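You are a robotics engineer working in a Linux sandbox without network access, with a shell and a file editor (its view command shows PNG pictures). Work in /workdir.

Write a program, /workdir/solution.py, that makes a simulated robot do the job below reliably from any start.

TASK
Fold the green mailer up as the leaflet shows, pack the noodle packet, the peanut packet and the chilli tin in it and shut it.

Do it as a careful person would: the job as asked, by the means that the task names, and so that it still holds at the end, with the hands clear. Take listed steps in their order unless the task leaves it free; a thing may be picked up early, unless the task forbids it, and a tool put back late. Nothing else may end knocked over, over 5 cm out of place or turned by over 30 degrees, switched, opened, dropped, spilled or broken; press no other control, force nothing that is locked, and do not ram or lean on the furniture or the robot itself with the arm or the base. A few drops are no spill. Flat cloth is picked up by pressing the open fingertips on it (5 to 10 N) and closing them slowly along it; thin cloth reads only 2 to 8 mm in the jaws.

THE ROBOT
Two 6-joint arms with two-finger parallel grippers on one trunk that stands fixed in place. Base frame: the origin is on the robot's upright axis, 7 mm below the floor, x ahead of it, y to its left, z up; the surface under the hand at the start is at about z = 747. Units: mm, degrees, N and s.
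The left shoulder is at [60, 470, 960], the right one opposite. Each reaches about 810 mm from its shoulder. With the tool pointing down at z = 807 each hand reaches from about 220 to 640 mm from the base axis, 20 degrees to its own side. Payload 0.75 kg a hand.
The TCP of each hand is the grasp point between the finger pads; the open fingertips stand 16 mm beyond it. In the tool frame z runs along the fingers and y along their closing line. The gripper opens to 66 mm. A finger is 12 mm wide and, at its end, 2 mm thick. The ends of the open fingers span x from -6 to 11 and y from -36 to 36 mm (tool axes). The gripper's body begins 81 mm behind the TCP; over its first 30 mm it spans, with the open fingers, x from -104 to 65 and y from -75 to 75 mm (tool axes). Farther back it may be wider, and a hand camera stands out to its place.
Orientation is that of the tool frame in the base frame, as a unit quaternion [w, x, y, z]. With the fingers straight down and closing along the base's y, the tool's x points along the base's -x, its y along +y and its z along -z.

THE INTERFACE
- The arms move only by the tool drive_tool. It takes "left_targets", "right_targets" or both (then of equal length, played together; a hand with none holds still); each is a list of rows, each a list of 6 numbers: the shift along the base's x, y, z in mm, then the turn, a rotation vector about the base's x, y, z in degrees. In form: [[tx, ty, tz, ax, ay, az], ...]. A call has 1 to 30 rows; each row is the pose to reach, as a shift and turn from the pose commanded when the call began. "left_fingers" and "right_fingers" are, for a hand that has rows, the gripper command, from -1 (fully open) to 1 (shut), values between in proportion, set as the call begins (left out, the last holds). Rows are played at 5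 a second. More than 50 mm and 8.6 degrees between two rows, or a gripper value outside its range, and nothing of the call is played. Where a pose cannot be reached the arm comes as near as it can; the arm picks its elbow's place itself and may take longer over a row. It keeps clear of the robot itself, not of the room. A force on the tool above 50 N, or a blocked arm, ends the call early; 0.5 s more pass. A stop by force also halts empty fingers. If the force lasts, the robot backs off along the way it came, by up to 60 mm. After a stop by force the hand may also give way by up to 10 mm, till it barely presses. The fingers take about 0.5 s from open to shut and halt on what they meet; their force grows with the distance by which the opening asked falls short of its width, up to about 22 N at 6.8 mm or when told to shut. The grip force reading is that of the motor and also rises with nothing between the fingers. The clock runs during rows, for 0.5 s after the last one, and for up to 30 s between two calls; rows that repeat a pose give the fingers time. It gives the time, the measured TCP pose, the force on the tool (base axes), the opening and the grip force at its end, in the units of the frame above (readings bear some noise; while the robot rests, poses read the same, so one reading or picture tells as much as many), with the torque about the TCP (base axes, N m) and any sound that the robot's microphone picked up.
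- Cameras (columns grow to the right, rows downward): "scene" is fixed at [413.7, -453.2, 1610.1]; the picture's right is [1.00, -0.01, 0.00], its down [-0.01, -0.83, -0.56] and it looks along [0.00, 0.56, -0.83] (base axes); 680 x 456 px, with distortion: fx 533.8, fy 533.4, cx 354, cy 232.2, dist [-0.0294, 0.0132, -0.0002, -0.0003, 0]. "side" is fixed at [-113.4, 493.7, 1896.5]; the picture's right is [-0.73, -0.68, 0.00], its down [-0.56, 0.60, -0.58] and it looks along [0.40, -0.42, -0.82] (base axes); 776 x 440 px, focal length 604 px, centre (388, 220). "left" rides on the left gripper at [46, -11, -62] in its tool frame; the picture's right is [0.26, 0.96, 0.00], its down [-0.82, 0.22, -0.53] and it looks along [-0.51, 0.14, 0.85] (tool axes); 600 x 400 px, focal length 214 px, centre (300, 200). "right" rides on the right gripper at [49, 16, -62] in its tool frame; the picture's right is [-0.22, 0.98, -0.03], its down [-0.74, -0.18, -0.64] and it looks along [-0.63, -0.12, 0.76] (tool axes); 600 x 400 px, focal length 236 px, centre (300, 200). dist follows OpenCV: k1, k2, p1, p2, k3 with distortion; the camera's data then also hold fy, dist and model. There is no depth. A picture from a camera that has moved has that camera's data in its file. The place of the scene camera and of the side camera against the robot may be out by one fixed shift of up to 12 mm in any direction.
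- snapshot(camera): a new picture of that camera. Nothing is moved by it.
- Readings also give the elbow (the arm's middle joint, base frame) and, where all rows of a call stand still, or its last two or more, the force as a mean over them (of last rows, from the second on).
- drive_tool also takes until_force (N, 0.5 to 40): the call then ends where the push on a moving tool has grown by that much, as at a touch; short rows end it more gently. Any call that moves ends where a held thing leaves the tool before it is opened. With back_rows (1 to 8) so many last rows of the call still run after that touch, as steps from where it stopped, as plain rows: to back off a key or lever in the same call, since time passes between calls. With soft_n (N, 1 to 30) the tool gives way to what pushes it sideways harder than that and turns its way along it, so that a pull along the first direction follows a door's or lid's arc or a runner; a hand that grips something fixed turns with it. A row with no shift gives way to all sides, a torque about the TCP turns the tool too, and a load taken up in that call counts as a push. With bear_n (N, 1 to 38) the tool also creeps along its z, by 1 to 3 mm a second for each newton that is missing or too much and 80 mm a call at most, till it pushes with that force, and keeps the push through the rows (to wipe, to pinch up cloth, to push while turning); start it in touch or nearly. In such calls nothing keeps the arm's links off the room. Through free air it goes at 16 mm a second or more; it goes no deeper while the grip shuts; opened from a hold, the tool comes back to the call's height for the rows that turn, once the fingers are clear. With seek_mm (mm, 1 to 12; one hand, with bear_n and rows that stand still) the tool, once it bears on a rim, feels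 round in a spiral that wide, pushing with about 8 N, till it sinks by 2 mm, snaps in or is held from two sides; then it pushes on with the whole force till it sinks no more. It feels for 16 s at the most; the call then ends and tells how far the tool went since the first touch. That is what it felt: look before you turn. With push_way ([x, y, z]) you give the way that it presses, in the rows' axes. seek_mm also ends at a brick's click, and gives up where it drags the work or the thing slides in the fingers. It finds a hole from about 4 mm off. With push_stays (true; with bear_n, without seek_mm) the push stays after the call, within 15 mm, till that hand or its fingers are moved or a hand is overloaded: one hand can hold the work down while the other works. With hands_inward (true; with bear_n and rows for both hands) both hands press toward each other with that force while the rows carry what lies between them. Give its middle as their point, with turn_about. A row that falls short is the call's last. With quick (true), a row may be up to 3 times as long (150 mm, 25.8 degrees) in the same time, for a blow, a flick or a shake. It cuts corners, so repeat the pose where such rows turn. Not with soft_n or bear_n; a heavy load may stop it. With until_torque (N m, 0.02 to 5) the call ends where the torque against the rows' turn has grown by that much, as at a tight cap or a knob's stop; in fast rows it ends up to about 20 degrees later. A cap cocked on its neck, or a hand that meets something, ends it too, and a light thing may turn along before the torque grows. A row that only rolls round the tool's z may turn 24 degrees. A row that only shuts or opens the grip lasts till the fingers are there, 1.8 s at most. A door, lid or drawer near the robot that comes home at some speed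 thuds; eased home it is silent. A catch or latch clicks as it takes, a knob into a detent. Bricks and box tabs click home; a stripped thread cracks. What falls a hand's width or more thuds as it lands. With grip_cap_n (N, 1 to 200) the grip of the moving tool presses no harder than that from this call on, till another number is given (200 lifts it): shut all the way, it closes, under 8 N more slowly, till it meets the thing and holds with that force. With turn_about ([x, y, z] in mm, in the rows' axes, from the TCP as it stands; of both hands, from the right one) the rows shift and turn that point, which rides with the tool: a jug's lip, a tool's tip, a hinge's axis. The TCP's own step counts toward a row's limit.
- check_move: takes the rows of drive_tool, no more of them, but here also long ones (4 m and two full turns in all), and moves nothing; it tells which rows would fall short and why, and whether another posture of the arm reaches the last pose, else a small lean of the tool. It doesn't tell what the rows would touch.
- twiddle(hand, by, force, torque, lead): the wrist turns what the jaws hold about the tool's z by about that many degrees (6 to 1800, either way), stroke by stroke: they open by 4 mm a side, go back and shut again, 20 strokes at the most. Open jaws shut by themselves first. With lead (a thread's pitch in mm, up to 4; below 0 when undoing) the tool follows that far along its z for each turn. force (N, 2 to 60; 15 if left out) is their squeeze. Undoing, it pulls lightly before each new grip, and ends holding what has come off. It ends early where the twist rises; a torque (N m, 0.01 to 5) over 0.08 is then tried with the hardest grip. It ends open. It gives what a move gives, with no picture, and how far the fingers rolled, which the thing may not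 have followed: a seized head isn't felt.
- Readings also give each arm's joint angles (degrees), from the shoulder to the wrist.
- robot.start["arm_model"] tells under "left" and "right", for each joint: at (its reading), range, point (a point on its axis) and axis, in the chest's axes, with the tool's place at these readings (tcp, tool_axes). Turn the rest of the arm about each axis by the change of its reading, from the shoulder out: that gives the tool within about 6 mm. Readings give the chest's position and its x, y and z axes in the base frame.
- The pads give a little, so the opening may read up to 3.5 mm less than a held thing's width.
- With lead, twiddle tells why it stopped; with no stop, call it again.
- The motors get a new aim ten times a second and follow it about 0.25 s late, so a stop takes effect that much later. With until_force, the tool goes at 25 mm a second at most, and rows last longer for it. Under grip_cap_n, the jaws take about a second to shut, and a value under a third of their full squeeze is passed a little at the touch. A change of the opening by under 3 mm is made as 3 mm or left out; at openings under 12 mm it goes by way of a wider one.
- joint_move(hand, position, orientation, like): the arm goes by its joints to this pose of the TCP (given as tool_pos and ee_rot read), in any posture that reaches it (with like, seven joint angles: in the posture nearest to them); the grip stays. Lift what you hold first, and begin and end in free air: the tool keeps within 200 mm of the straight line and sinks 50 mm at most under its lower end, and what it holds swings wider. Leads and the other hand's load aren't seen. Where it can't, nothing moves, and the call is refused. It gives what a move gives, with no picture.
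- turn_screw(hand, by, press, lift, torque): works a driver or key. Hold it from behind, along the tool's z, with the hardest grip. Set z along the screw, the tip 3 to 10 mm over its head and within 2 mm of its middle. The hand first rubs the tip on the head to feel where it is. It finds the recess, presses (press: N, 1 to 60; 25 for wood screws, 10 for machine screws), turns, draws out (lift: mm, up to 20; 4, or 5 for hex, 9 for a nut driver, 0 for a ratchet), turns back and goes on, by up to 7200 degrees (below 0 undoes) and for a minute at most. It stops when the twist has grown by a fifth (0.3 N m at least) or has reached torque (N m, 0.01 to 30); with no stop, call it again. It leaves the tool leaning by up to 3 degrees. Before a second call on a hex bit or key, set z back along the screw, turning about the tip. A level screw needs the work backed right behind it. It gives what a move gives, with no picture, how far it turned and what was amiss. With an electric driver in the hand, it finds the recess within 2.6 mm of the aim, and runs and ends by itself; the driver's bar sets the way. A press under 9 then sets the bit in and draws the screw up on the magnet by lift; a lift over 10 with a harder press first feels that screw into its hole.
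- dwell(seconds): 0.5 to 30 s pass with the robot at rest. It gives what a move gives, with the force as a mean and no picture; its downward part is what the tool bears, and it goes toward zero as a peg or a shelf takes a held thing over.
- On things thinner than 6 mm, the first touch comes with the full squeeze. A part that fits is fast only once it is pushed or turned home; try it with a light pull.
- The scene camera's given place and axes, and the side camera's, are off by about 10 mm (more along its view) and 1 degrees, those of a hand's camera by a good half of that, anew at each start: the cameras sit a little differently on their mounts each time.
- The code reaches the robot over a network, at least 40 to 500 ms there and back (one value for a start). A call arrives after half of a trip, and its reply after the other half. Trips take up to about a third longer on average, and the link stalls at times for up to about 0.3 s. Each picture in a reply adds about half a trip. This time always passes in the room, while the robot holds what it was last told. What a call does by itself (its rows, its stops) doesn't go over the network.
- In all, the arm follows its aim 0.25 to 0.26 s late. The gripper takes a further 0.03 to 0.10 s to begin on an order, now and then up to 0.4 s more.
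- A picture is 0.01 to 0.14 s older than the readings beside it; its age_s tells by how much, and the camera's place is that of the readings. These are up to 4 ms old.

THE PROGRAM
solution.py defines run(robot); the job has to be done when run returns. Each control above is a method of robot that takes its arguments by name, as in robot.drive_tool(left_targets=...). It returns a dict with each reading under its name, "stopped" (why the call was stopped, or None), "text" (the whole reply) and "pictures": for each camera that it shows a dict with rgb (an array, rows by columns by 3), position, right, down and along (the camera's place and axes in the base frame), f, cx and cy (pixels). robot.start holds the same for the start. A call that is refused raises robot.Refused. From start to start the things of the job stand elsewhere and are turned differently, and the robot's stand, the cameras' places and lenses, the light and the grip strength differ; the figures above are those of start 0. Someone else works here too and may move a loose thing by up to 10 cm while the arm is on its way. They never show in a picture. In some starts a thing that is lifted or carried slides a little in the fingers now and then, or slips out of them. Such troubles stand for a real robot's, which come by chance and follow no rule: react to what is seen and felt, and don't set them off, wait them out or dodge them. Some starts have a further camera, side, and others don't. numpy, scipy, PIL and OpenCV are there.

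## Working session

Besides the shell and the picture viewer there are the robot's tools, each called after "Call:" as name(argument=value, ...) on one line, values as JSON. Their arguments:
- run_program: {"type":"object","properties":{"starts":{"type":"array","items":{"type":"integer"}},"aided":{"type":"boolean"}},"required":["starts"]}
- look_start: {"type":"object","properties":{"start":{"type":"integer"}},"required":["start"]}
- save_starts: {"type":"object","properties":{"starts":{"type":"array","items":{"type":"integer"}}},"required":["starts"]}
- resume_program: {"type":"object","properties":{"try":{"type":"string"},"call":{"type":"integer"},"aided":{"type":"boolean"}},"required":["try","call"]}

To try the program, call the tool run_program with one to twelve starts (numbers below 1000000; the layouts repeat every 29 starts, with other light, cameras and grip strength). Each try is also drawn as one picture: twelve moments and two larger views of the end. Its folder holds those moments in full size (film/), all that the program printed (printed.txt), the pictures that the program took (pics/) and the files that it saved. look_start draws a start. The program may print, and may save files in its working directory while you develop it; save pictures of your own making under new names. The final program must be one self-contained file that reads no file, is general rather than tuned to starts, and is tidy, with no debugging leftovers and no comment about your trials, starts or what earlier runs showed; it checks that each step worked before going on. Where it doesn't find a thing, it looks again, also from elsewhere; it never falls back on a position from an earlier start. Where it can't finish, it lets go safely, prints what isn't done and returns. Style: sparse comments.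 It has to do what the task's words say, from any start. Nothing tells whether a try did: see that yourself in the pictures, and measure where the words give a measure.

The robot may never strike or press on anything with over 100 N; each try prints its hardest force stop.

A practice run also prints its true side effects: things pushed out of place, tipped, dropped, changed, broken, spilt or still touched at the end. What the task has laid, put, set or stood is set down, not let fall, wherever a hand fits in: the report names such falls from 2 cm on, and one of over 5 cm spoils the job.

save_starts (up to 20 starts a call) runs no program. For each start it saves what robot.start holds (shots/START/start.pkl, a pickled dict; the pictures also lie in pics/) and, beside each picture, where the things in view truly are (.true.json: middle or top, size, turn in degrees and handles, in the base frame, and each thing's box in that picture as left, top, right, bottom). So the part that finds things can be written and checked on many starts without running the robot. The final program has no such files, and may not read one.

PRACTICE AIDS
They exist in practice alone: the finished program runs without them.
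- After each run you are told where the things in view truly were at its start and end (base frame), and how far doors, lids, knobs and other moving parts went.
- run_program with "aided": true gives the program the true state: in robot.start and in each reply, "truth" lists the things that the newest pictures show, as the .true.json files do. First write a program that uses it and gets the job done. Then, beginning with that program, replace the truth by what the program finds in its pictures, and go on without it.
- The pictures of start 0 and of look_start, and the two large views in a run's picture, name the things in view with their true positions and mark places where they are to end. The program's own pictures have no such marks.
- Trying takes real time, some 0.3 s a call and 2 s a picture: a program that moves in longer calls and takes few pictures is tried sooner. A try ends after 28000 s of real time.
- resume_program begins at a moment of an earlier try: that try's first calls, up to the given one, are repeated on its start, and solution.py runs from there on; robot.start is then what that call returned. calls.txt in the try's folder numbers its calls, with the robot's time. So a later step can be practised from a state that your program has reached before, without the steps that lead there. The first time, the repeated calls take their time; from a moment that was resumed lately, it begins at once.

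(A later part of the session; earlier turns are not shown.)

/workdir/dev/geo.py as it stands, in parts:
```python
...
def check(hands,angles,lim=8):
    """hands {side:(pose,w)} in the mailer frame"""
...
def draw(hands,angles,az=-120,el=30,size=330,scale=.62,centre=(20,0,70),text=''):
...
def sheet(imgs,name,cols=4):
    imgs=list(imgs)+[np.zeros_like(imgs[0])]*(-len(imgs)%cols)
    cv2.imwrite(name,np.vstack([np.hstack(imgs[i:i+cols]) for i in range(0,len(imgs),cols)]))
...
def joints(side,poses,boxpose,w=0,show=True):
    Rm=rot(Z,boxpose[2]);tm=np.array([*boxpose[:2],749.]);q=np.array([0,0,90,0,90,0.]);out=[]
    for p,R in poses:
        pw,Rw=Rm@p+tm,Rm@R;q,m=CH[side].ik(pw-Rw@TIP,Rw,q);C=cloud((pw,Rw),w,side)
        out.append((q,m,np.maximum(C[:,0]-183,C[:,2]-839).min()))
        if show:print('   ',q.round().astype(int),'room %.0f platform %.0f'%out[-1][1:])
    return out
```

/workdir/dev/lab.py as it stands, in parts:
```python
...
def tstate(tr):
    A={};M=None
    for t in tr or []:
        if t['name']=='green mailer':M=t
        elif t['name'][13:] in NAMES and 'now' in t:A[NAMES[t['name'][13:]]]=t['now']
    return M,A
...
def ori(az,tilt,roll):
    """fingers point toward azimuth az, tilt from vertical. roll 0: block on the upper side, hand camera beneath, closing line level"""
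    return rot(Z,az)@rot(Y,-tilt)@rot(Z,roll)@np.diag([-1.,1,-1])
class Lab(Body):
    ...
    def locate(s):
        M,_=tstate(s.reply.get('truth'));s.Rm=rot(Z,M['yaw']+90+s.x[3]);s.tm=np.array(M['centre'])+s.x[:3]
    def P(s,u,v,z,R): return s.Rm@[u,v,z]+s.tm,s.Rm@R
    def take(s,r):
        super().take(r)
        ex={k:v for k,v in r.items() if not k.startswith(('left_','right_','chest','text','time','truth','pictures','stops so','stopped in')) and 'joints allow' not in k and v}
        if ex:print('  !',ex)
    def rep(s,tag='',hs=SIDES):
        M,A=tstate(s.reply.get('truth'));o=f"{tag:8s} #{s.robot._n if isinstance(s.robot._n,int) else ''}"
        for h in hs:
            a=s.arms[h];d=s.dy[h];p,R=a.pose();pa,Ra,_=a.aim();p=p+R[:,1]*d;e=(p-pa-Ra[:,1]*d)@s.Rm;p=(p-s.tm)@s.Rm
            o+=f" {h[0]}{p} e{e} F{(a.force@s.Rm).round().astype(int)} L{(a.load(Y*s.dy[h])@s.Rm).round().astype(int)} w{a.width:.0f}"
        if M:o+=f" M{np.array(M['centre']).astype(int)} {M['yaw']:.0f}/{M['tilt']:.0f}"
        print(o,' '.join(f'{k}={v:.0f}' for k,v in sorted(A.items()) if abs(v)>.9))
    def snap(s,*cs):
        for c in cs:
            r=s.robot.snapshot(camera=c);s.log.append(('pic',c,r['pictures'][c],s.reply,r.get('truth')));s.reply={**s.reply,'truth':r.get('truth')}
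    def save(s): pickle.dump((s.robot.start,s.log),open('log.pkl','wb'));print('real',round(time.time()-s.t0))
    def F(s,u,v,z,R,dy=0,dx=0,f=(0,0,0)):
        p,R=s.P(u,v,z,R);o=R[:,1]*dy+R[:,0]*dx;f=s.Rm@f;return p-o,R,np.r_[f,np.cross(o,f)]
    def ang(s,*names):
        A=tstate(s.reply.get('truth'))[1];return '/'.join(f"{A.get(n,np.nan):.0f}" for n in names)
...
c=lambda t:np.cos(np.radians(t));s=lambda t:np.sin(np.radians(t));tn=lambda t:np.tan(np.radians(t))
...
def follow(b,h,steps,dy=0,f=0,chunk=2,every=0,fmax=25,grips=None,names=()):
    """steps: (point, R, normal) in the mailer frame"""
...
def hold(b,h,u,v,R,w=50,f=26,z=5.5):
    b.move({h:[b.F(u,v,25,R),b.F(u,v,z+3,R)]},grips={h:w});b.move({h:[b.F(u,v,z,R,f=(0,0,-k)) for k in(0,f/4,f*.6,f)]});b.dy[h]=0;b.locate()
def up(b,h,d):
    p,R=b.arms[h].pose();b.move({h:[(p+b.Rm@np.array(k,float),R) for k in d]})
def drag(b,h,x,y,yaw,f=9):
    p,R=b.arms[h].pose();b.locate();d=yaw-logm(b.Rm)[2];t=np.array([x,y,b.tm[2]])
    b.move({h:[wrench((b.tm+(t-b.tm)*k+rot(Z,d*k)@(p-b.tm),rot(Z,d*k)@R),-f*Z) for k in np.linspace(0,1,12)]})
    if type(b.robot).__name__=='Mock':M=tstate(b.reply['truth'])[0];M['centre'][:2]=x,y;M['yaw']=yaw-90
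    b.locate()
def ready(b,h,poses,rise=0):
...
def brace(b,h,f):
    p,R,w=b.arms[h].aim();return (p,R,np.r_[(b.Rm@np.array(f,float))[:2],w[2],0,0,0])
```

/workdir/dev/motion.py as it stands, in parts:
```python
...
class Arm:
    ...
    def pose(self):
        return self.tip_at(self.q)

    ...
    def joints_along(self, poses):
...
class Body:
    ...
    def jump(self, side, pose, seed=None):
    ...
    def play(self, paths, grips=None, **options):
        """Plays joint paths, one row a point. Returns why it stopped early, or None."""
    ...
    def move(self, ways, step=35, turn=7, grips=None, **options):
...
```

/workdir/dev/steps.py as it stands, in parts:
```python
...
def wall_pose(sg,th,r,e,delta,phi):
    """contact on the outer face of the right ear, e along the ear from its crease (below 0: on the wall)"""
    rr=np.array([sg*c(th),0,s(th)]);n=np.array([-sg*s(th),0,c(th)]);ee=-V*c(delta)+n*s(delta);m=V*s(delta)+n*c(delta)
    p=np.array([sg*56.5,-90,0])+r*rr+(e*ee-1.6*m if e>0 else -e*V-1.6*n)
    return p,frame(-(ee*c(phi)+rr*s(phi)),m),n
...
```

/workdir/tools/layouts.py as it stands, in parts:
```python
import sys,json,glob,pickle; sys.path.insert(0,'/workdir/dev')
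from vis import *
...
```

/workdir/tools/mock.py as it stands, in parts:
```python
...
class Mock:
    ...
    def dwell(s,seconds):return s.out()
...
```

```bash
cd /workdir && cat > solution.py <<'EOF'
import sys; sys.path.insert(0,'/workdir/dev')
from steps import *
def run(robot):
    b=Lab(robot);P=b.P;F=b.F;a=b.arms['right'];l=b.arms['left']
    H=ori(-80,42,0)
    b.jump('left',F(15,20,50,H));hold(b,'left',15,20,H,66,9);drag(b,'left',405,-100,5)
    up(b,'left',[(0,0,15)]);hold(b,'left',0,60,ori(-90,42,0),66,20);b.rep('hold',['left'])
    dy=-33;b.dy['right']=dy;N3=['outerR','topR','innerR']
    def arc(t,r,N=0,D=0,tilt=52):return F(0,-93.3-r*c(t),r*s(t),ori(90,tilt,-90),dy,f=(0,N*c(t),-N*s(t)-D))
    ready(b,'right',[arc(15,150),arc(0,140)]);b.snap('right')
    b.move({'right':[arc(3,141),arc(0,141),arc(0,141,0,4),arc(0,141,0,4)]},step=8,grips={'right':66});b.rep('touch',['right'])
    b.move({'right':[arc(0,136,2,3),arc(0,131,4,3),arc(0,131,6,2),arc(0,131,6,1)]},step=8);b.rep('push',['right'])
    for t in(4,10,16,22):
        b.move({'right':[arc(t-2,131,5),arc(t,131-t*.06,5)]});b.rep(f'lift{t}',['right'])
    b.take(robot.dwell(seconds=2))
    b.move({'right':[arc(15,133,2),arc(10,145)]},step=8);b.rep('free',['right']);b.locate()
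    b.move({'right':[arc(0,141),arc(0,138,0,2),arc(0,126,2,1)]},step=6);b.rep('under',['right'])
    def st(t,r,tilt):
        n=np.array([0,s(t),c(t)]);return np.array([0,-93.3-r*c(t),r*s(t)])-1.6*n,ori(90,tilt,-90),n
    for t,r,tl in((4,115,52),(8,95,52),(14,75,52),(22,50,50)):
        p,R,n=st(t,r,tl);b.move({'right':[F(*p,R,dy)]},step=8);b.rep(f'in{t}',['right'])
    b.snap('right')
    f=follow(b,'right',[st(t,50,min(50,80-t)) for t in range(30,101,5)],dy,2,chunk=1,names=N3);b.rep('up');b.snap('scene','right')
    b.take(robot.dwell(seconds=5));b.rep('held',['right'])
    f=follow(b,'right',[st(t,50,min(50,80-t)) for t in range(100,49,-5)],dy,f,chunk=1,names=N3);b.rep('down')
    b.save()
EOF
./mk
```

```text
ok 53
```

Call:
run_program(starts=[0], aided=true)

```text
start 0: the program ran to its end; ended at 60 s after 53 calls; force stops 0; side effects: kit box is still touched; picture: runs/022_start0/film.png
truly, at the start (base frame, mm): green mailer middle [368.0, -96.0, 749.0], turned -99.0 degrees; noodle packet middle [299.0, 245.0, 764.0], turned 94.0 degrees; green mailer inside top [372.0, -96.0, 750.0], turned -99.0 degrees; peanut packet middle [365.0, 238.0, 764.0], turned 97.0 degrees; chilli tin middle [504.0, 223.0, 764.0], turned 102.0 degrees; small goods board middle [394.0, 239.0, 751.0], turned -87.0 degrees; green mailer front wall middle [282.0, -81.0, 749.0], turned to 0.0 degrees (shut 90.0, open 0.0); green mailer left front ear middle [302.0, 32.0, 749.0], turned to -0.0 degrees (shut 90.0, open 0.0); green mailer left inner wall middle [400.0, 96.0, 749.0], turned to 0.0 degrees (shut 90.0, open 0.0); green mailer left outer wall middle [389.0, 28.0, 749.0], turned to -0.0 degrees (shut 90.0, open 0.0); green mailer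 left wall top middle [394.0, 62.0, 749.0], turned to 0.0 degrees (shut 90.0, open 0.0); green mailer right front ear middle [264.0, -195.0, 749.0], turned to -0.0 degrees (shut 90.0, open 0.0); green mailer right outer wall middle [348.0, -219.0, 749.0], turned to -0.0 degrees (shut 90.0, open 0.0); green mailer back wall middle [455.0, -110.0, 749.0], turned to -0.0 degrees (shut 90.0, open 0.0); green mailer left back ear middle [472.0, 3.0, 749.0], turned to 0.0 degrees (shut 90.0, open 0.0); green mailer right wall top middle [342.0, -253.0, 749.0], turned to 0.0 degrees (shut 90.0, open 0.0)
truly, at the end (base frame, mm): green mailer middle [397.0, -99.0, 749.0], turned -86.0 degrees; noodle packet middle [299.0, 245.0, 764.0], turned 94.0 degrees; green mailer inside top [401.0, -99.0, 750.0], turned -86.0 degrees; peanut packet middle [365.0, 238.0, 764.0], turned 97.0 degrees; chilli tin middle [504.0, 223.0, 764.0], turned 102.0 degrees; green mailer right wall top middle [407.0, -228.0, 805.0], turned to 1.3 degrees (shut 90.0, open 0.0); green mailer right outer wall middle [406.0, -210.0, 775.0], turned to 56.8 degrees (shut 90.0, open 0.0); green mailer right inner wall middle [409.0, -246.0, 834.0], turned to 1.3 degrees (shut 90.0, open 0.0); green mailer left outer wall middle [388.0, 25.0, 749.0], turned to 0.0 degrees (shut 90.0, open 0.0); green mailer left wall top middle [385.0, 60.0, 749.0], turned to -0.0 degrees (shut 90.0, open 0.0); green mailer left back ear middle [475.0, 22.0, 749.0], turned to 0.0 degrees (shut 90.0, open 0.0); green mailer left front ear middle [302.0, 9.0, 749.0], turned to 0.0 degrees (shut 90.0, open 0.0); green mailer right back ear middle [493.0, -207.0, 749.0], turned to 0.0 degrees (shut 90.0, open 0.0); green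 mailer back wall middle [485.0, -92.0, 749.0], turned to 0.0 degrees (shut 90.0, open 0.0); green mailer right front ear middle [320.0, -221.0, 749.0], turned to 0.0 degrees (shut 90.0, open 0.0); green mailer front wall middle [310.0, -106.0, 749.0], turned to 0.0 degrees (shut 90.0, open 0.0)
truly, parts that move: green mailer front wall turns from 90 (shut) to 0 (open) degrees: 0 at the start, 0 to 0 on the way, 0 at the end; green mailer left front ear turns from 90 (shut) to 0 (open) degrees: -0 at the start, -0 to -0 on the way, 0 at the end; green mailer left inner wall turns from 90 (shut) to 0 (open) degrees: 0 at the start, 0 to 0 on the way, -0 at the end; green mailer left outer wall turns from 90 (shut) to 0 (open) degrees: -0 at the start, -0 to -0 on the way, 0 at the end; green mailer left wall top turns from 90 (shut) to 0 (open) degrees: 0 at the start, 0 to 0 on the way, -0 at the end; green mailer right front ear turns from 90 (shut) to 0 (open) degrees: -0 at the start, -0 to -0 on the way, 0 at the end; green mailer right outer wall turns from 90 (shut) to 0 (open) degrees: -0 at the start, -0 to 101.7 on the way, 56.8 at the end; green mailer back wall turns from 90 (shut) to 0 (open) degrees: -0 at the start, -0 to -0 on the way, 0 at the end
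hold     #8 l[ 2.3 60.1  6. ] e[2.5 1.  0.5] F[ 1  3 30] L[ -1   2 -22] w66 M[397 -99 749] -86/0 
touch    #12 r[  -0.8 -234.3   -0.6] e[-0.8 -0.1 -0.6] F[-5 -2 10] L[-1  0 -4] w65 M[397 -99 749] -86/0 
push     #13 r[  -0.8 -224.7   -0.1] e[-0.8 -0.4 -0.2] F[ 4 -8 -2] L[-1  6  1] w66 M[397 -99 749] -86/0 
lift4    #14 r[  -5.6 -211.9    9.2] e[-5.6 11.8 -0. ] F[ 5 -1 -6] L[ 0  0 -1] w66 M[397 -99 749] -86/0 innerR=1 topR=1
lift10   #15 r[  -4.8 -211.3   22.4] e[-4.8 10.4 -0.3] F[ 5 -1 -6] L[ 0  0 -1] w66 M[397 -99 749] -86/0 innerR=1 topR=1
lift16   #16 r[  -4.6 -208.6   35. ] e[-4.6  9.6 -0.9] F[ 6 -1 -7] L[-1  0  2] w66 M[397 -99 749] -86/0 innerR=1 topR=1
lift22   #17 r[  -5.7 -203.7   47.1] e[-5.7  9.8 -1.6] F[ 6 -1 -6] L[ 1  0 -2] w66 M[397 -99 749] -86/0 innerR=1 topR=1
free     #19 r[  -0.  -235.8   25.2] e[-0.   0.3 -0. ] F[-5  1  3] L[ 1  0 -3] w66 M[397 -99 749] -86/0 innerR=1 topR=1
under    #20 r[  -1.4 -218.2    0.1] e[-1.4  1.   0. ] F[ 5 -2 -7] L[-1  1  0] w66 M[397 -99 749] -86/0 innerR=1 outerR=2 topR=1
in4      #21 r[  -0.4 -209.3    6.6] e[-0.4 -1.2  0.1] F[ 5  0 -6] L[ 1  1 -1] w66 M[397 -99 749] -86/0 innerR=2 outerR=6 topR=3
in8      #22 r[   0.4 -189.4   11.6] e[ 0.4 -1.8 -0.1] F[ 6 -2 -6] L[0 1 0] w66 M[397 -99 749] -86/0 innerR=5 outerR=10 topR=6
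in14     #23 r[   0.9 -168.5   16.7] e[ 0.9 -2.1  0. ] F[ 0 -2 -5] L[-1  0  3] w66 M[397 -99 749] -86/0 innerR=7 outerR=14 topR=8
in22     #24 r[   1.7 -144.3   17.1] e[ 1.7 -4.1 -0.2] F[-2 -6 -5] L[ 1  2 -3] w66 M[397 -99 749] -86/0 innerR=5 outerR=24 topR=6
   32/2/2:2N+1 39/1/1:1N-2 42/1/1:2N-0 47/1/1:1N-0 52/1/1:1N-0 57/1/1:1N-0 62/1/1:1N+0 66/1/1:1N+0 72/1/1:1N+0 77/1/1:1N-1 82/2/1:2N+1 87/1/1:2N+0 92/1/1:1N-0 96/2/1:2N+0 102/2/1:2N+0
up       #40 l[ 2.4 59.7  6.1] e[2.5 0.6 0.6] F[-1  3 30] L[ -3   5 -22] w66 r[ -0.6 -86.5  50.3] e[-0.6 -0.3  0.8] F[-7 -9  1] L[0 1 2] w66 M[397 -99 749] -86/0 innerR=1 outerR=102 topR=2
held     #43 r[ -0.6 -86.4  50.3] e[-0.7 -0.2  0.7] F[-6 -9  1] L[1 2 1] w66 M[397 -99 749] -86/0 innerR=1 outerR=102 topR=2
   102/2/1:2N+0 98/1/1:1N-1 93/1/1:1N-1 88/1/1:1N-1 82/1/1:1N+0 77/1/1:1N+0 72/1/1:1N+0 68/1/1:1N-0 63/1/1:0N-1 57/1/1:1N+0 57/1/1:0N-0
down     #54 l[ 2.4 59.6  6.1] e[2.5 0.5 0.6] F[ 0  4 30] L[ -3   5 -22] w66 r[   1.2 -126.8   38.2] e[ 1.2 -0.2  0.9] F[ 7  3 -3] L[1 1 3] w66 M[397 -99 749] -86/0 innerR=1 outerR=57 topR=1
real 133
```

```bash
cd /workdir && cat > solution.py <<'EOF'
import sys; sys.path.insert(0,'/workdir/dev')
from steps import *
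def run(robot):
    b=Lab(robot);P=b.P;F=b.F;a=b.arms['right'];l=b.arms['left']
    H=ori(-80,42,0)
    b.jump('left',F(15,20,50,H));hold(b,'left',15,20,H,66,9);drag(b,'left',405,-100,5)
    up(b,'left',[(0,0,15)]);hold(b,'left',0,60,ori(-90,42,0),66,22);b.rep('hold',['left'])
    dy=-33;b.dy['right']=dy;N3=['outerR','topR','innerR']
    def arc(z,r,N=0,D=0):return F(0,-93.3-r,z,ori(90,tilt,-90),dy,f=(0,N,-D))
    def go(L):b.play({'right':a.joints_along([arc(*x) for x in L]),'left':l.joints_along([brace(b,'left',(0,-.4*x[2],0)) for x in L])})
    def at():
        p,R=a.pose();A=tstate(b.reply.get('truth'))[1];return f"{((p+R[:,1]*dy-b.tm)@b.Rm)[1:]+[224.6,0]}"+'/'.join('%.1f'%A[n] for n in N3)
    tilt=52
    ready(b,'right',[arc(40,150),arc(0,140)]);b.snap('right')
    for tilt,D in((52,6),(35,6),(20,6),(10,6),(52,14),(35,14),(20,14)):
        z0=2*s(tilt)-2;b.locate()
        b.move({'right':[arc(10,139),arc(3,137),arc(z0,137),arc(z0,137,0,D/2),arc(z0,137,0,D)]},step=8);print(tilt,D,'touch',at(),end=' ')
        go([(z0,135,D*.5,D),(z0,133,D*.7,D),(z0,131,D*.7,D)]);print('|',at(),end=' ')
        for N in(3,7,12):
            go([(z0,130,D*.7+N-1,D),(z0,130,D*.7+N,D)]);print('|',N,at(),end=' ')
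        go([(z0,130,D*.7,D/2),(z0,130,1,0),(z0+2,130,1,0),(z0+5,130,1,0)]);print('| up',at())
        b.move({'right':[arc(8,140),arc(15,140),arc(15,120),arc(3,120,0,4),arc(15,120)]},step=12)
    b.save()
EOF
./mk
```

```text
Traceback (most recent call last):
  File "/workdir/tools/mock.py", line 35, in <module>
    with contextlib.redirect_stdout(io.StringIO()): runpy.run_path('/workdir/solution.py')['run'](m)
                                                    ~~~~~~~~~~~~~~~~~~~~~~~~~~~~~~~~~~~~~~~~~~~~~^^^
  File "/workdir/solution.py", line 12, in <genexpr>
    p,R=a.pose();A=tstate(b.reply.get('truth'))[1];return f"{((p+R[:,1]*dy-b.tm)@b.Rm)[1:]+[224.6,0]}"+'/'.join('%.1f'%A[n] for n in N3)
                                                                                                                       ~^^^
KeyError: 'innerR'
```

Call:
run_program(starts=[0], aided=true)

```text
start 0: the program ran to its end; ended at 81 s after 59 calls; force stops 0; side effects: kit box is still touched; picture: runs/023_start0/film.png
truly, at the start (base frame, mm): green mailer middle [368.0, -96.0, 749.0], turned -99.0 degrees; noodle packet middle [299.0, 245.0, 764.0], turned 94.0 degrees; green mailer inside top [372.0, -96.0, 750.0], turned -99.0 degrees; peanut packet middle [365.0, 238.0, 764.0], turned 97.0 degrees; chilli tin middle [504.0, 223.0, 764.0], turned 102.0 degrees; small goods board middle [394.0, 239.0, 751.0], turned -87.0 degrees; green mailer front wall middle [282.0, -81.0, 749.0], turned to 0.0 degrees (shut 90.0, open 0.0); green mailer left front ear middle [302.0, 32.0, 749.0], turned to -0.0 degrees (shut 90.0, open 0.0); green mailer left inner wall middle [400.0, 96.0, 749.0], turned to 0.0 degrees (shut 90.0, open 0.0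); green mailer left outer wall middle [389.0, 28.0, 749.0], turned to -0.0 degrees (shut 90.0, open 0.0); green mailer left wall top middle [394.0, 62.0, 749.0], turned to 0.0 degrees (shut 90.0, open 0.0); green mailer right front ear middle [264.0, -195.0, 749.0], turned to -0.0 degrees (shut 90.0, open 0.0); green mailer right outer wall middle [348.0, -219.0, 749.0], turned to -0.0 degrees (shut 90.0, open 0.0); green mailer back wall middle [455.0, -110.0, 749.0], turned to -0.0 degrees (shut 90.0, open 0.0); green mailer left back ear middle [472.0, 3.0, 749.0], turned to 0.0 degrees (shut 90.0, open 0.0); green mailer right wall top middle [342.0, -253.0, 749.0], turned to 0.0 degrees (shut 90.0, open 0.0)
truly, at the end (base frame, mm): green mailer middle [392.0, -102.0, 749.0], turned -85.0 degrees; noodle packet middle [299.0, 245.0, 764.0], turned 94.0 degrees; green mailer inside top [396.0, -102.0, 750.0], turned -85.0 degrees; peanut packet middle [365.0, 238.0, 764.0], turned 97.0 degrees; chilli tin middle [504.0, 223.0, 764.0], turned 102.0 degrees; green mailer right inner wall middle [407.0, -295.0, 751.0], turned to 1.0 degrees (shut 90.0, open 0.0); green mailer right wall top middle [404.0, -261.0, 749.0], turned to 1.1 degrees (shut 90.0, open 0.0); green mailer left outer wall middle [382.0, 23.0, 749.0], turned to 0.0 degrees (shut 90.0, open 0.0); green mailer right outer wall middle [401.0, -226.0, 749.0], turned to 0.3 degrees (shut 90.0, open 0.0); green mailer left wall top middle [379.0, 58.0, 749.0], turned to -0.0 degrees (shut 90.0, open 0.0); green mailer left back ear middle [469.0, 20.0, 749.0], turned to 0.0 degrees (shut 90.0, open 0.0); green mailer left front ear middle [296.0, 6.0, 749.0], turned to 0.0 degrees (shut 90.0,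 open 0.0); green mailer back wall middle [479.0, -95.0, 749.0], turned to 0.0 degrees (shut 90.0, open 0.0); green mailer front wall middle [304.0, -109.0, 749.0], turned to 0.1 degrees (shut 90.0, open 0.0); green mailer right back ear middle [487.0, -210.0, 749.0], turned to 0.0 degrees (shut 90.0, open 0.0); green mailer right front ear middle [314.0, -223.0, 749.0], turned to 0.0 degrees (shut 90.0, open 0.0)
truly, parts that move: green mailer front wall turns from 90 (shut) to 0 (open) degrees: 0 at the start, 0 to 0.1 on the way, 0.1 at the end; green mailer left front ear turns from 90 (shut) to 0 (open) degrees: -0 at the start, -0 to -0 on the way, 0 at the end; green mailer left inner wall turns from 90 (shut) to 0 (open) degrees: 0 at the start, 0 to 0 on the way, -0 at the end; green mailer left outer wall turns from 90 (shut) to 0 (open) degrees: -0 at the start, -0 to -0 on the way, 0 at the end; green mailer left wall top turns from 90 (shut) to 0 (open) degrees: 0 at the start, 0 to 0 on the way, -0 at the end; green mailer right front ear turns from 90 (shut) to 0 (open) degrees: -0 at the start, -0 to -0 on the way, 0 at the end; green mailer right outer wall turns from 90 (shut) to 0 (open) degrees: -0 at the start, -0 to 5.1 on the way, 0.3 at the end; green mailer back wall turns from 90 (shut) to 0 (open) degrees: -0 at the start, -0 to -0 on the way, 0 at the end
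hold     #8 l[ 4.2 60.4  6.1] e[2.4 1.5 0.6] F[-4  9 32] L[  0   0 -22] w66 M[ 398 -100  749] -85/0 
52 6 touch [-5.9 -0.8]0.0/-0.0/-0.0 | [-0.3 -0. ]0.0/0.0/0.0 | 3 [-0.1 -0.2]0.0/0.0/0.0 | 7 [ 0.1 -0.2]-0.0/0.0/0.0 | 12 [ 1.5 -0.4]-0.0/0.0/0.1 | up [1.  5.8]1.3/0.6/0.4
35 6 touch [-6.  -0.8]0.7/0.6/0.4 | [ 0.6 -0.3]0.6/0.6/0.4 | 3 [ 0.8 -0.5]1.0/0.6/0.4 | 7 [ 1.  -0.4]1.0/0.6/0.4 | 12 [ 1.4 -0.4]1.0/0.6/0.4 | up [1.5 3.2]2.5/0.9/0.6
20 6 touch [-5.3 -1.1]0.0/0.9/0.8 | [-5.  -1.1]0.0/0.9/0.8 | 3 [-4.7 -0.9]0.0/0.9/0.8 | 7 [-2.  -0.9]0.0/0.9/0.8 | 12 [ 0.4 -0.8]-0.0/0.8/0.8 | up [0.  3.6]1.9/0.8/0.8
10 6 touch [-5.2 -1.5]0.4/0.9/0.8 | [-5.  -1.5]0.4/0.9/0.8 | 3 [-4.9 -1.5]0.4/0.9/0.8 | 7 [-1.5 -1.3]0.4/0.9/0.8 | 12 [ 0.9 -1.3]0.3/0.8/0.8 | up [0.5 3.2]2.2/0.8/0.8
52 14 touch [-6.7 -1.8]0.5/1.0/0.8 | [-5.6 -0.6]0.4/1.0/0.8 | 3 [-3.8 -0.6]0.4/1.0/0.8 | 7 [15.8 -0.3]3.9/2.0/1.7 | 12 [21.1 -0.8]5.1/2.6/2.2 | up [2.5 5.2]3.2/1.8/1.8
35 14 touch [-6.4 -1.5]0.4/1.1/1.2 | [-5.3 -0.4]0.4/1.1/1.2 | 3 [-5.1 -0.4]0.4/1.1/1.2 | 7 [-3.3 -0.6]0.4/1.1/1.2 | 12 [15.1 -0.3]-0.0/6.9/6.9 | up [3.3 4.3]2.0/1.6/1.6
20 14 touch [-5.5 -1.4]0.3/1.0/1.1 | [-4.5 -1.1]0.2/1.0/1.1 | 3 [-4.3 -1.1]0.2/1.0/1.0 | 7 [-4.2 -1. ]0.2/0.9/1.0 | 12 [-4.  -0.9]0.2/0.9/1.0 | up [-0.1  3.8]2.1/0.9/1.0
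real 174
```

```bash
cd /workdir && cat > solution.py <<'EOF'
import sys; sys.path.insert(0,'/workdir/dev')
from steps import *
def run(robot):
    b=Lab(robot);P=b.P;F=b.F;a=b.arms['right'];l=b.arms['left']
    H=ori(-80,42,0)
    b.jump('left',F(15,20,50,H));hold(b,'left',15,20,H,66,9);drag(b,'left',415,-100,10)
    up(b,'left',[(0,0,15)]);hold(b,'left',10,60,ori(-90,42,0),66,20);b.rep('hold',['left'])
    dy=-33;b.dy['right']=dy
    for name,piv,az,r0,t0,N,names in(('front',(-56.5,-45),0,63,15,4,['front']),('strip',(0,-93.3),90,131.3,15,3,['outerR','topR','innerR']),('bear',(80,-90),90,52.3,20,4,['back','bearR'])):
        d=rot(Z,az)@U
        def arc(h,dr,tilt,N=0,D=0):
            t=np.degrees(np.arcsin(h/r0));e=-d*c(t)+Z*s(t)
            return F(*(np.r_[piv,0]+(r0+dr)*e),ori(az,tilt,-90),dy,f=-N*e-D*Z)
        def at():
            p,R=a.pose();q=(p+R[:,1]*dy-b.tm)@b.Rm-np.r_[piv,0];return f"[{np.hypot(q@d,q[2])-r0:.1f} {q[2]:.1f}]"+b.ang(*names)
        def go(L):b.play({'right':a.joints_along([arc(*x) for x in L])});print('|',at(),end=' ')
        b.locate();ready(b,'right',[arc(30,15,t0),arc(0,5,t0),arc(20,0,55)],rise=30);b.snap('right');print(name,end=' ')
        b.move({'right':[arc(6,6,t0),arc(0,5,t0),arc(-1.3,5,t0,0,1),arc(-1.3,5,t0,0,3)]},step=8,grips={'right':66});print(at(),end=' ')
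        go([(-1.3,3,t0,2,2),(-1.3,1,t0,2,2),(-1.3,0,t0,2+N/2,2),(-1.3,0,t0,2+N,2),(-1.3,0,t0,2+N,6),(-1.3,0,t0,2+N,10),(-1.3,0,t0,2+N,10)])
        go([(-1.3,0,t0,N,5),(-1.3,0,t0+4,N,2),(0,0,t0+10,N,0),(2,0,t0+16,N)])
        go([(5,0,38,N),(8,0,44,N)]);go([(11,0,50,N),(15,0,55,N)]);go([(19,0,55,N),(22,-3,55,N)]);go([(22,-8,55,N/2),(22,-12,55,0)]);print()
        b.move({'right':[arc(10,-5,50),arc(8,10,45),arc(30,25,40)]},step=12)
    b.save()
EOF
./mk
```

```text
ok 42
```

Call:
run_program(starts=[0], aided=true)

```text
start 0: the program ran to its end; ended at 58 s after 42 calls; force stops 0; side effects: kit box is still touched; picture: runs/024_start0/film.png
truly, at the start (base frame, mm): green mailer middle [368.0, -96.0, 749.0], turned -99.0 degrees; noodle packet middle [299.0, 245.0, 764.0], turned 94.0 degrees; green mailer inside top [372.0, -96.0, 750.0], turned -99.0 degrees; peanut packet middle [365.0, 238.0, 764.0], turned 97.0 degrees; chilli tin middle [504.0, 223.0, 764.0], turned 102.0 degrees; small goods board middle [394.0, 239.0, 751.0], turned -87.0 degrees; green mailer front wall middle [282.0, -81.0, 749.0], turned to 0.0 degrees (shut 90.0, open 0.0); green mailer left front ear middle [302.0, 32.0, 749.0], turned to -0.0 degrees (shut 90.0, open 0.0); green mailer left inner wall middle [400.0, 96.0, 749.0], turned to 0.0 degrees (shut 90.0, open 0.0); green mailer left outer wall middle [389.0, 28.0, 749.0], turned to -0.0 degrees (shut 90.0, open 0.0); green mailer left wall top middle [394.0, 62.0, 749.0], turned to 0.0 degrees (shut 90.0, open 0.0); green mailer right front ear middle [264.0, -195.0, 749.0], turned to -0.0 degrees (shut 90.0, open 0.0); green mailer right outer wall middle [348.0, -219.0, 749.0], turned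 to -0.0 degrees (shut 90.0, open 0.0); green mailer back wall middle [455.0, -110.0, 749.0], turned to -0.0 degrees (shut 90.0, open 0.0); green mailer left back ear middle [472.0, 3.0, 749.0], turned to 0.0 degrees (shut 90.0, open 0.0); green mailer right wall top middle [342.0, -253.0, 749.0], turned to 0.0 degrees (shut 90.0, open 0.0)
truly, at the end (base frame, mm): green mailer middle [409.0, -100.0, 749.0], turned -80.0 degrees; noodle packet middle [299.0, 245.0, 764.0], turned 94.0 degrees; green mailer inside top [413.0, -99.0, 750.0], turned -80.0 degrees; peanut packet middle [365.0, 238.0, 764.0], turned 97.0 degrees; chilli tin middle [504.0, 223.0, 764.0], turned 102.0 degrees; green mailer left outer wall middle [387.0, 23.0, 749.0], turned to 0.0 degrees (shut 90.0, open 0.0); green mailer right back ear middle [514.0, -198.0, 749.0], turned to -0.0 degrees (shut 90.0, open 0.0); green mailer left back ear middle [475.0, 28.0, 749.0], turned to 0.0 degrees (shut 90.0, open 0.0); green mailer left wall top middle [381.0, 58.0, 749.0], turned to -0.0 degrees (shut 90.0, open 0.0); green mailer back wall middle [496.0, -85.0, 749.0], turned to 0.0 degrees (shut 90.0, open 0.0); green mailer left front ear middle [304.0, -2.0, 749.0], turned to 0.0 degrees (shut 90.0, open 0.0); green mailer right outer wall middle [431.0, -223.0, 749.0], turned to 0.2 degrees (shut 90.0, open 0.0); green mailer right wall top middle [437.0, -257.0, 749.0], turned to 1.2 degrees (shut 90.0, open 0.0); green mailer front wall middle [323.0, -115.0, 749.0], turned to 0.9 degrees (shut 90.0, open 0.0); green mailer right lid wing middle [599.0, -173.0, 749.0], turned to 0.0 degrees (shut 90.0, open 0.0); green mailer right inner wall middle [443.0, -291.0, 751.0], turned to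 1.2 degrees (shut 90.0, open 0.0)
truly, parts that move: green mailer front wall turns from 90 (shut) to 0 (open) degrees: 0 at the start, 0 to 1.9 on the way, 0.9 at the end; green mailer left front ear turns from 90 (shut) to 0 (open) degrees: -0 at the start, -0 to -0 on the way, 0 at the end; green mailer left inner wall turns from 90 (shut) to 0 (open) degrees: 0 at the start, 0 to 0 on the way, -0 at the end; green mailer left outer wall turns from 90 (shut) to 0 (open) degrees: -0 at the start, -0 to -0 on the way, 0 at the end; green mailer left wall top turns from 90 (shut) to 0 (open) degrees: 0 at the start, 0 to 0 on the way, -0 at the end; green mailer right front ear turns from 90 (shut) to 0 (open) degrees: -0 at the start, -0 to -0 on the way, 0 at the end; green mailer right outer wall turns from 90 (shut) to 0 (open) degrees: -0 at the start, -0 to 2.4 on the way, 0.2 at the end; green mailer back wall turns from 90 (shut) to 0 (open) degrees: -0 at the start, -0 to -0 on the way, 0 at the end
hold     #8 l[13.3 58.6  5.9] e[2.7 0.7 0.4] F[-2  6 31] L[ -2   3 -21] w66 M[ 408 -100  749] -80/0 
front [4.8 -0.2]0 | [2.9 -0.5]0 | [-1.0 2.9]2 | [-4.6 8.3]1 | [-3.4 15.1]1 | [-7.0 22.9]1 | [-11.7 18.0]1 
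strip [5.3 -1.4]0/-0/-0 | [4.5 -1.2]0/-0/-0 | [0.1 1.5]1/0/0 | [0.2 7.9]2/1/1 | [-6.5 14.8]0/1/1 | [-11.2 21.5]0/1/1 | [-11.3 20.6]0/1/1 
bear [5.3 -1.2]0/0 | [0.4 -1.2]0/-0 | [0.3 2.6]0/4 | [0.3 6.5]0/8 | [-12.6 15.4]0/-0 | [-16.7 17.3]0/-0 | [-15.3 17.2]0/-0 
real 115
```

```bash
cd /workdir && cat tools/layouts.py | head -50; python3 tools/layouts.py; ls -la view
```

```text
import sys,json,glob,pickle; sys.path.insert(0,'/workdir/dev')
from vis import *
def layout(n):
    T={}
    for f in glob.glob(f'/workdir/shots/{n}/pics/*.true.json'):
        d=json.load(open(f))
        for t in (d if isinstance(d,list) else [v for v in d.values() if isinstance(v,list)][0]):T[t['name']]=t
    return T
if __name__=='__main__':
    import geo
    ims=[];k=.24
    for n in range(29):
        T=layout(n);im=np.full((200,260,3),255,np.uint8)
        px=lambda p:np.round(np.c_[130-np.array(p)[...,1].ravel()*k,198-np.array(p)[...,0].ravel()*k]).astype(np.int32)
        cv2.rectangle(im,(0,int(198-183*k)),(258,200),(150,150,150),-1)
        if 'green mailer' in T:
            M=T['green mailer'];R=rot(np.eye(3)[2],M['yaw']+90)[:2,:2]
            for _,_,_,p in PANELS.values():cv2.polylines(im,[px(np.array(p)@R.T+M['centre'][:2])],True,(0,140,0))
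        for nm,col in(('small goods board',(0,120,200)),('noodle packet',(0,0,0)),('peanut packet',(0,100,255)),('chilli tin',(0,0,255))):
            if nm in T:
                t=T[nm];R=rot(np.eye(3)[2],t['yaw'])[:2,:2];cv2.polylines(im,[px((np.array([[1,1],[1,-1],[-1,-1],[-1,1]])*t['size'][:2]/2)@R.T+t['centre'][:2])],True,col)
        for y in(470,-470):
            for r in(606,745):cv2.circle(im,tuple(map(int,px([60,y])[0])),int(r*k),(255,170,170))
        cv2.putText(im,str(n),(3,14),0,.5,(0,0,0));cv2.rectangle(im,(0,0),(259,199),(0,0,0));ims.append(im)
    geo.sheet(ims,'/workdir/view/a.png',6)
    print(layout(0).keys(),layout(0)['noodle packet'])
dict_keys(['green mailer', 'noodle packet', 'green mailer inside', 'peanut packet', 'chilli tin', 'small goods board', 'green mailer front wall', 'green mailer left front ear', 'green mailer left inner wall', 'green mailer left outer wall', 'green mailer left wall top', 'green mailer right front ear', 'green mailer right outer wall', 'green mailer back wall', 'green mailer left back ear', 'green mailer right wall top']) {'name': 'noodle packet', 'centre': [299.0, 245.0, 764.0], 'size': [97.0, 43.0, 18.0], 'yaw': 94.0, 'tilt': 0, 'foot_top_z': [756.0, 773.0], 'box': [302, 64, 372, 113]}
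total 83936
drwxr-xr-x 2 agent agent     4096 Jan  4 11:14 .
drwxr-xr-x 9 agent agent     4096 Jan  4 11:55 ..
-rw-r--r-- 1 agent agent   209137 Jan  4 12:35 a.png
-rw-r--r-- 1 agent agent  2721817 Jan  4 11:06 b.png
-rw-r--r-- 1 agent agent  2496167 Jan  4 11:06 c.png
-rw-r--r-- 1 agent agent 80505735 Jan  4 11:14 cal.pkl
```

View /workdir/view/a.png

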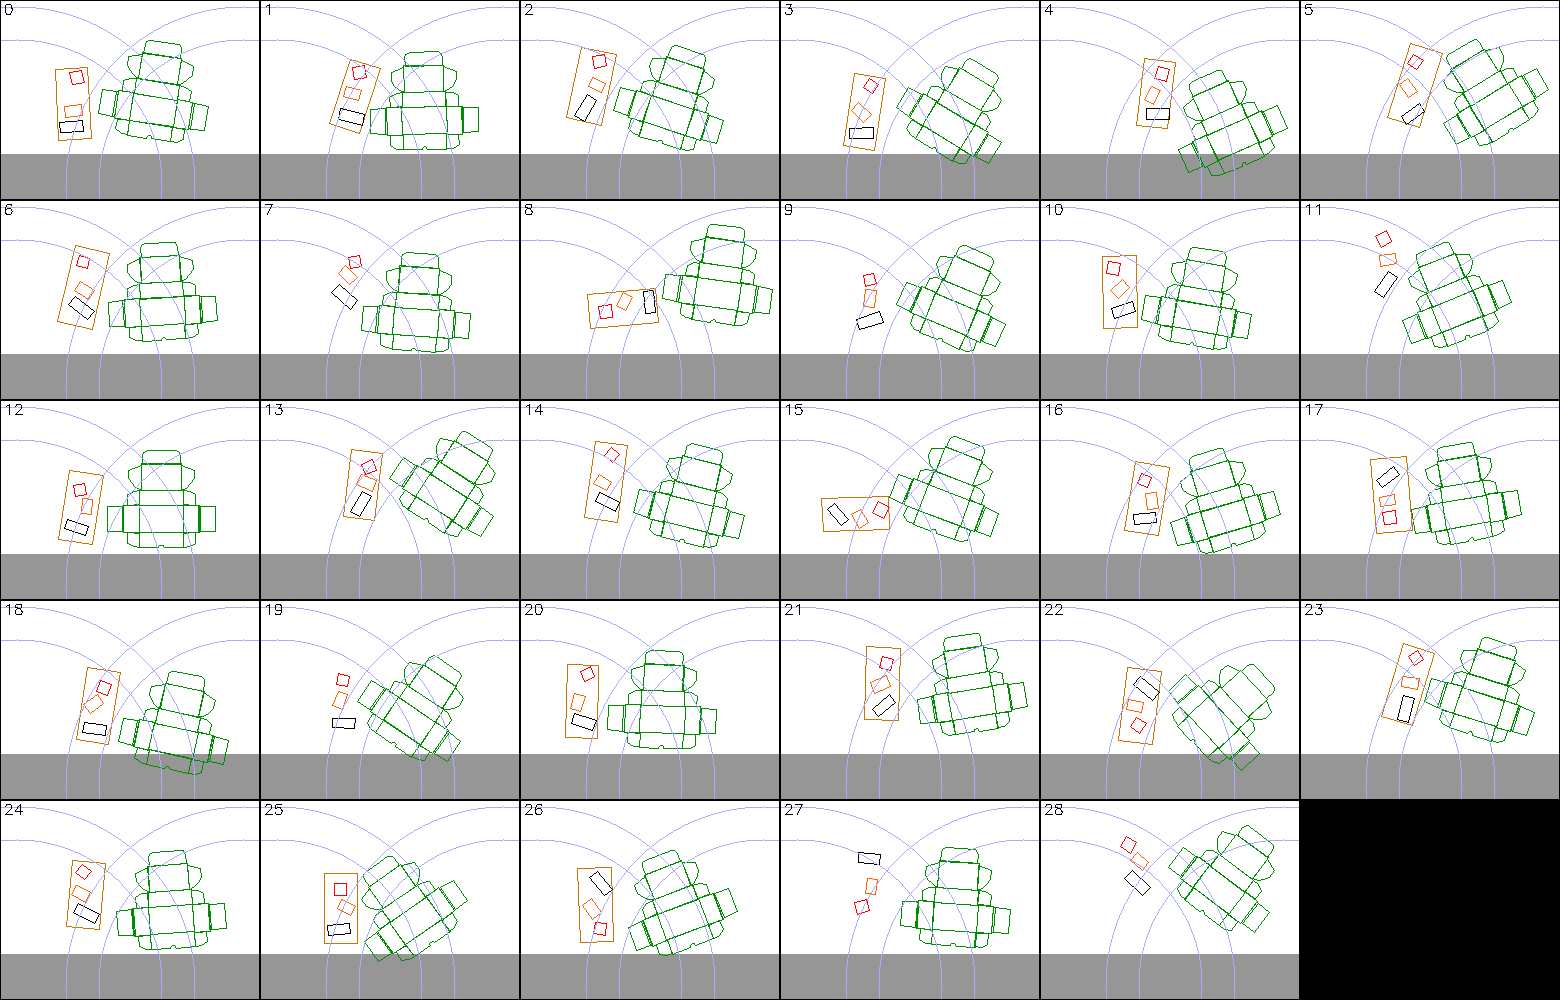

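```bash
cd /workdir && cat > /tmp/g1.py <<'EOF'
import sys; sys.path.insert(0,'/workdir/dev')
from steps import *
from geo import *
def low(p,R,dy=-33):return (np.array(p,float)-R[:,1]*dy,R)
K=((14,46,0,33,6),(30,47,-8,22,14),(50,47,-8,10,18),(70,47,-8,-5,21),(90,47,-8,-22,23),(105,47,-8,-38,20),(120,47,-8,-55,15),(135,47,-8,-70,8),(152,47,-8,-80,0))
H=(np.array([-15,62,3.]),ori(-45,55,0))
ims=[];P=[]
for th,r,e,d,phi in K:
    p,R,n=wall_pose(1,th,r,e,d,phi);pose=low(p,R);P.append(pose)
    A={'back':th,'bearR':max(d,0)};hs={'right':(pose,66),'left':(H,60)}
    print(th,check(hs,A,5));ims.append(draw(hs,A,az=-100,el=25,text=str(th),size=300,scale=.55))
joints('right',P,(400,-110,5));joints('right',P,(350,-210,15))
sheet(ims,'/workdir/view/a.png',5)
EOF
python3 /tmp/g1.py
```

```text
14 r.f--back:-1 r.f--bearR:-0 l.f+-base:-2 l.f--base:-3 l.f--front:2 l.f+-outerL:-1 l.cam-fearL:-8 l.f+-table:0 l.f--table:0 l.cam-table:-7
30 r.f--back:-3 r.f--bearR:-3 r.f--wingR:4 l.f+-base:-2 l.f--base:-3 l.f--front:2 l.f+-outerL:-1 l.cam-fearL:-8 l.f+-table:0 l.f--table:0 l.cam-table:-7
50 r.f--back:-2 r.f--bearR:-1 r.f--wingR:1 l.f+-base:-2 l.f--base:-3 l.f--front:2 l.f+-outerL:-1 l.cam-fearL:-8 l.f+-table:0 l.f--table:0 l.cam-table:-7
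70 r.f--back:-0 r.f--lid:5 r.f--bearR:1 r.f--wingR:1 l.f+-base:-2 l.f--base:-3 l.f--front:2 l.f+-outerL:-1 l.cam-fearL:-8 l.f+-table:0 l.f--table:0 l.cam-table:-7
90 r.f--back:-0 r.f--lid:5 r.f--bearR:3 r.f--wingR:3 l.f+-base:-2 l.f--base:-3 l.f--front:2 l.f+-outerL:-1 l.cam-fearL:-8 l.f+-table:0 l.f--table:0 l.cam-table:-7
105 r.f--back:-0 r.f--bearR:5 l.f+-base:-2 l.f--base:-3 l.f--front:2 l.f+-outerL:-1 l.cam-fearL:-8 l.f+-table:0 l.f--table:0 l.cam-table:-7
120 r.f--back:-0 l.f+-base:-2 l.f--base:-3 l.f--front:2 l.block-lid:1 l.block-tuck:-4 l.f+-outerL:-1 l.cam-fearL:-8 l.block-wingL:0 l.f+-table:0 l.f--table:0 l.cam-table:-7
135 r.f--back:-1 l.f+-base:-2 l.f--base:-3 l.f--front:2 l.block-lid:-2 l.block-tuck:2 l.f+-outerL:-1 l.cam-fearL:-8 l.f+-wingL:-1 l.rail-wingL:-1 l.block-wingL:-0 l.motor-wingL:0 l.f+-table:0 l.f--table:0 l.cam-table:-7
152 r.f--back:-0 r.f+-bearR:5 l.f+-base:-2 l.f--base:-3 l.f--front:2 l.f+-back:1 l.f+-lid:5 l.f--lid:-6 l.rail-lid:-8 l.f--tuck:2 l.rail-tuck:-5 l.f+-outerL:-1 l.cam-fearL:-8 l.f+-bearL:-3 l.f+-wingL:-8 l.f--wingL:-3 l.rail-wingL:-14 l.motor-wingL:-1 l.f+-table:0 l.f--table:0 l.cam-table:-7
    [ 15  47  89  72  59 -50] room 23 platform 253
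    [ 13  48  89  76  67 -70] room 22 platform 243
    [ 12  49  92  79  73 -96] room 21 platform 221
    [  11   50   90   74   80 -119] room 20 platform 214
    [  11   51   86   63   83 -139] room 19 platform 219
    [  13   52   80   53   87 -151] room 18 platform 229
    [  16   52   74   41   89 -160] room 15 platform 222
    [  21   51   71   29   88 -164] room 11 platform 211
    [  25   47   76   19   80 -164] room 11 platform 189
    [  5  44  96  62  70 -60] room 26 platform 222
    [  4  46  95  64  78 -78] room 24 platform 215
    [   2   47   96   64   84 -103] room 23 platform 199
    [   1   49   94   59   90 -126] room 21 platform 197
    [   2   49   91   49   92 -148] room 21 platform 202
    [   5   49   87   40   94 -163] room 12 platform 209
    [   9   48   84   29   92 -174] room 1 platform 201
    [  14   44   86   19   87 -179] room -4 platform 190
    [ 18  39  93  12  76 180] room -5 platform 160
```

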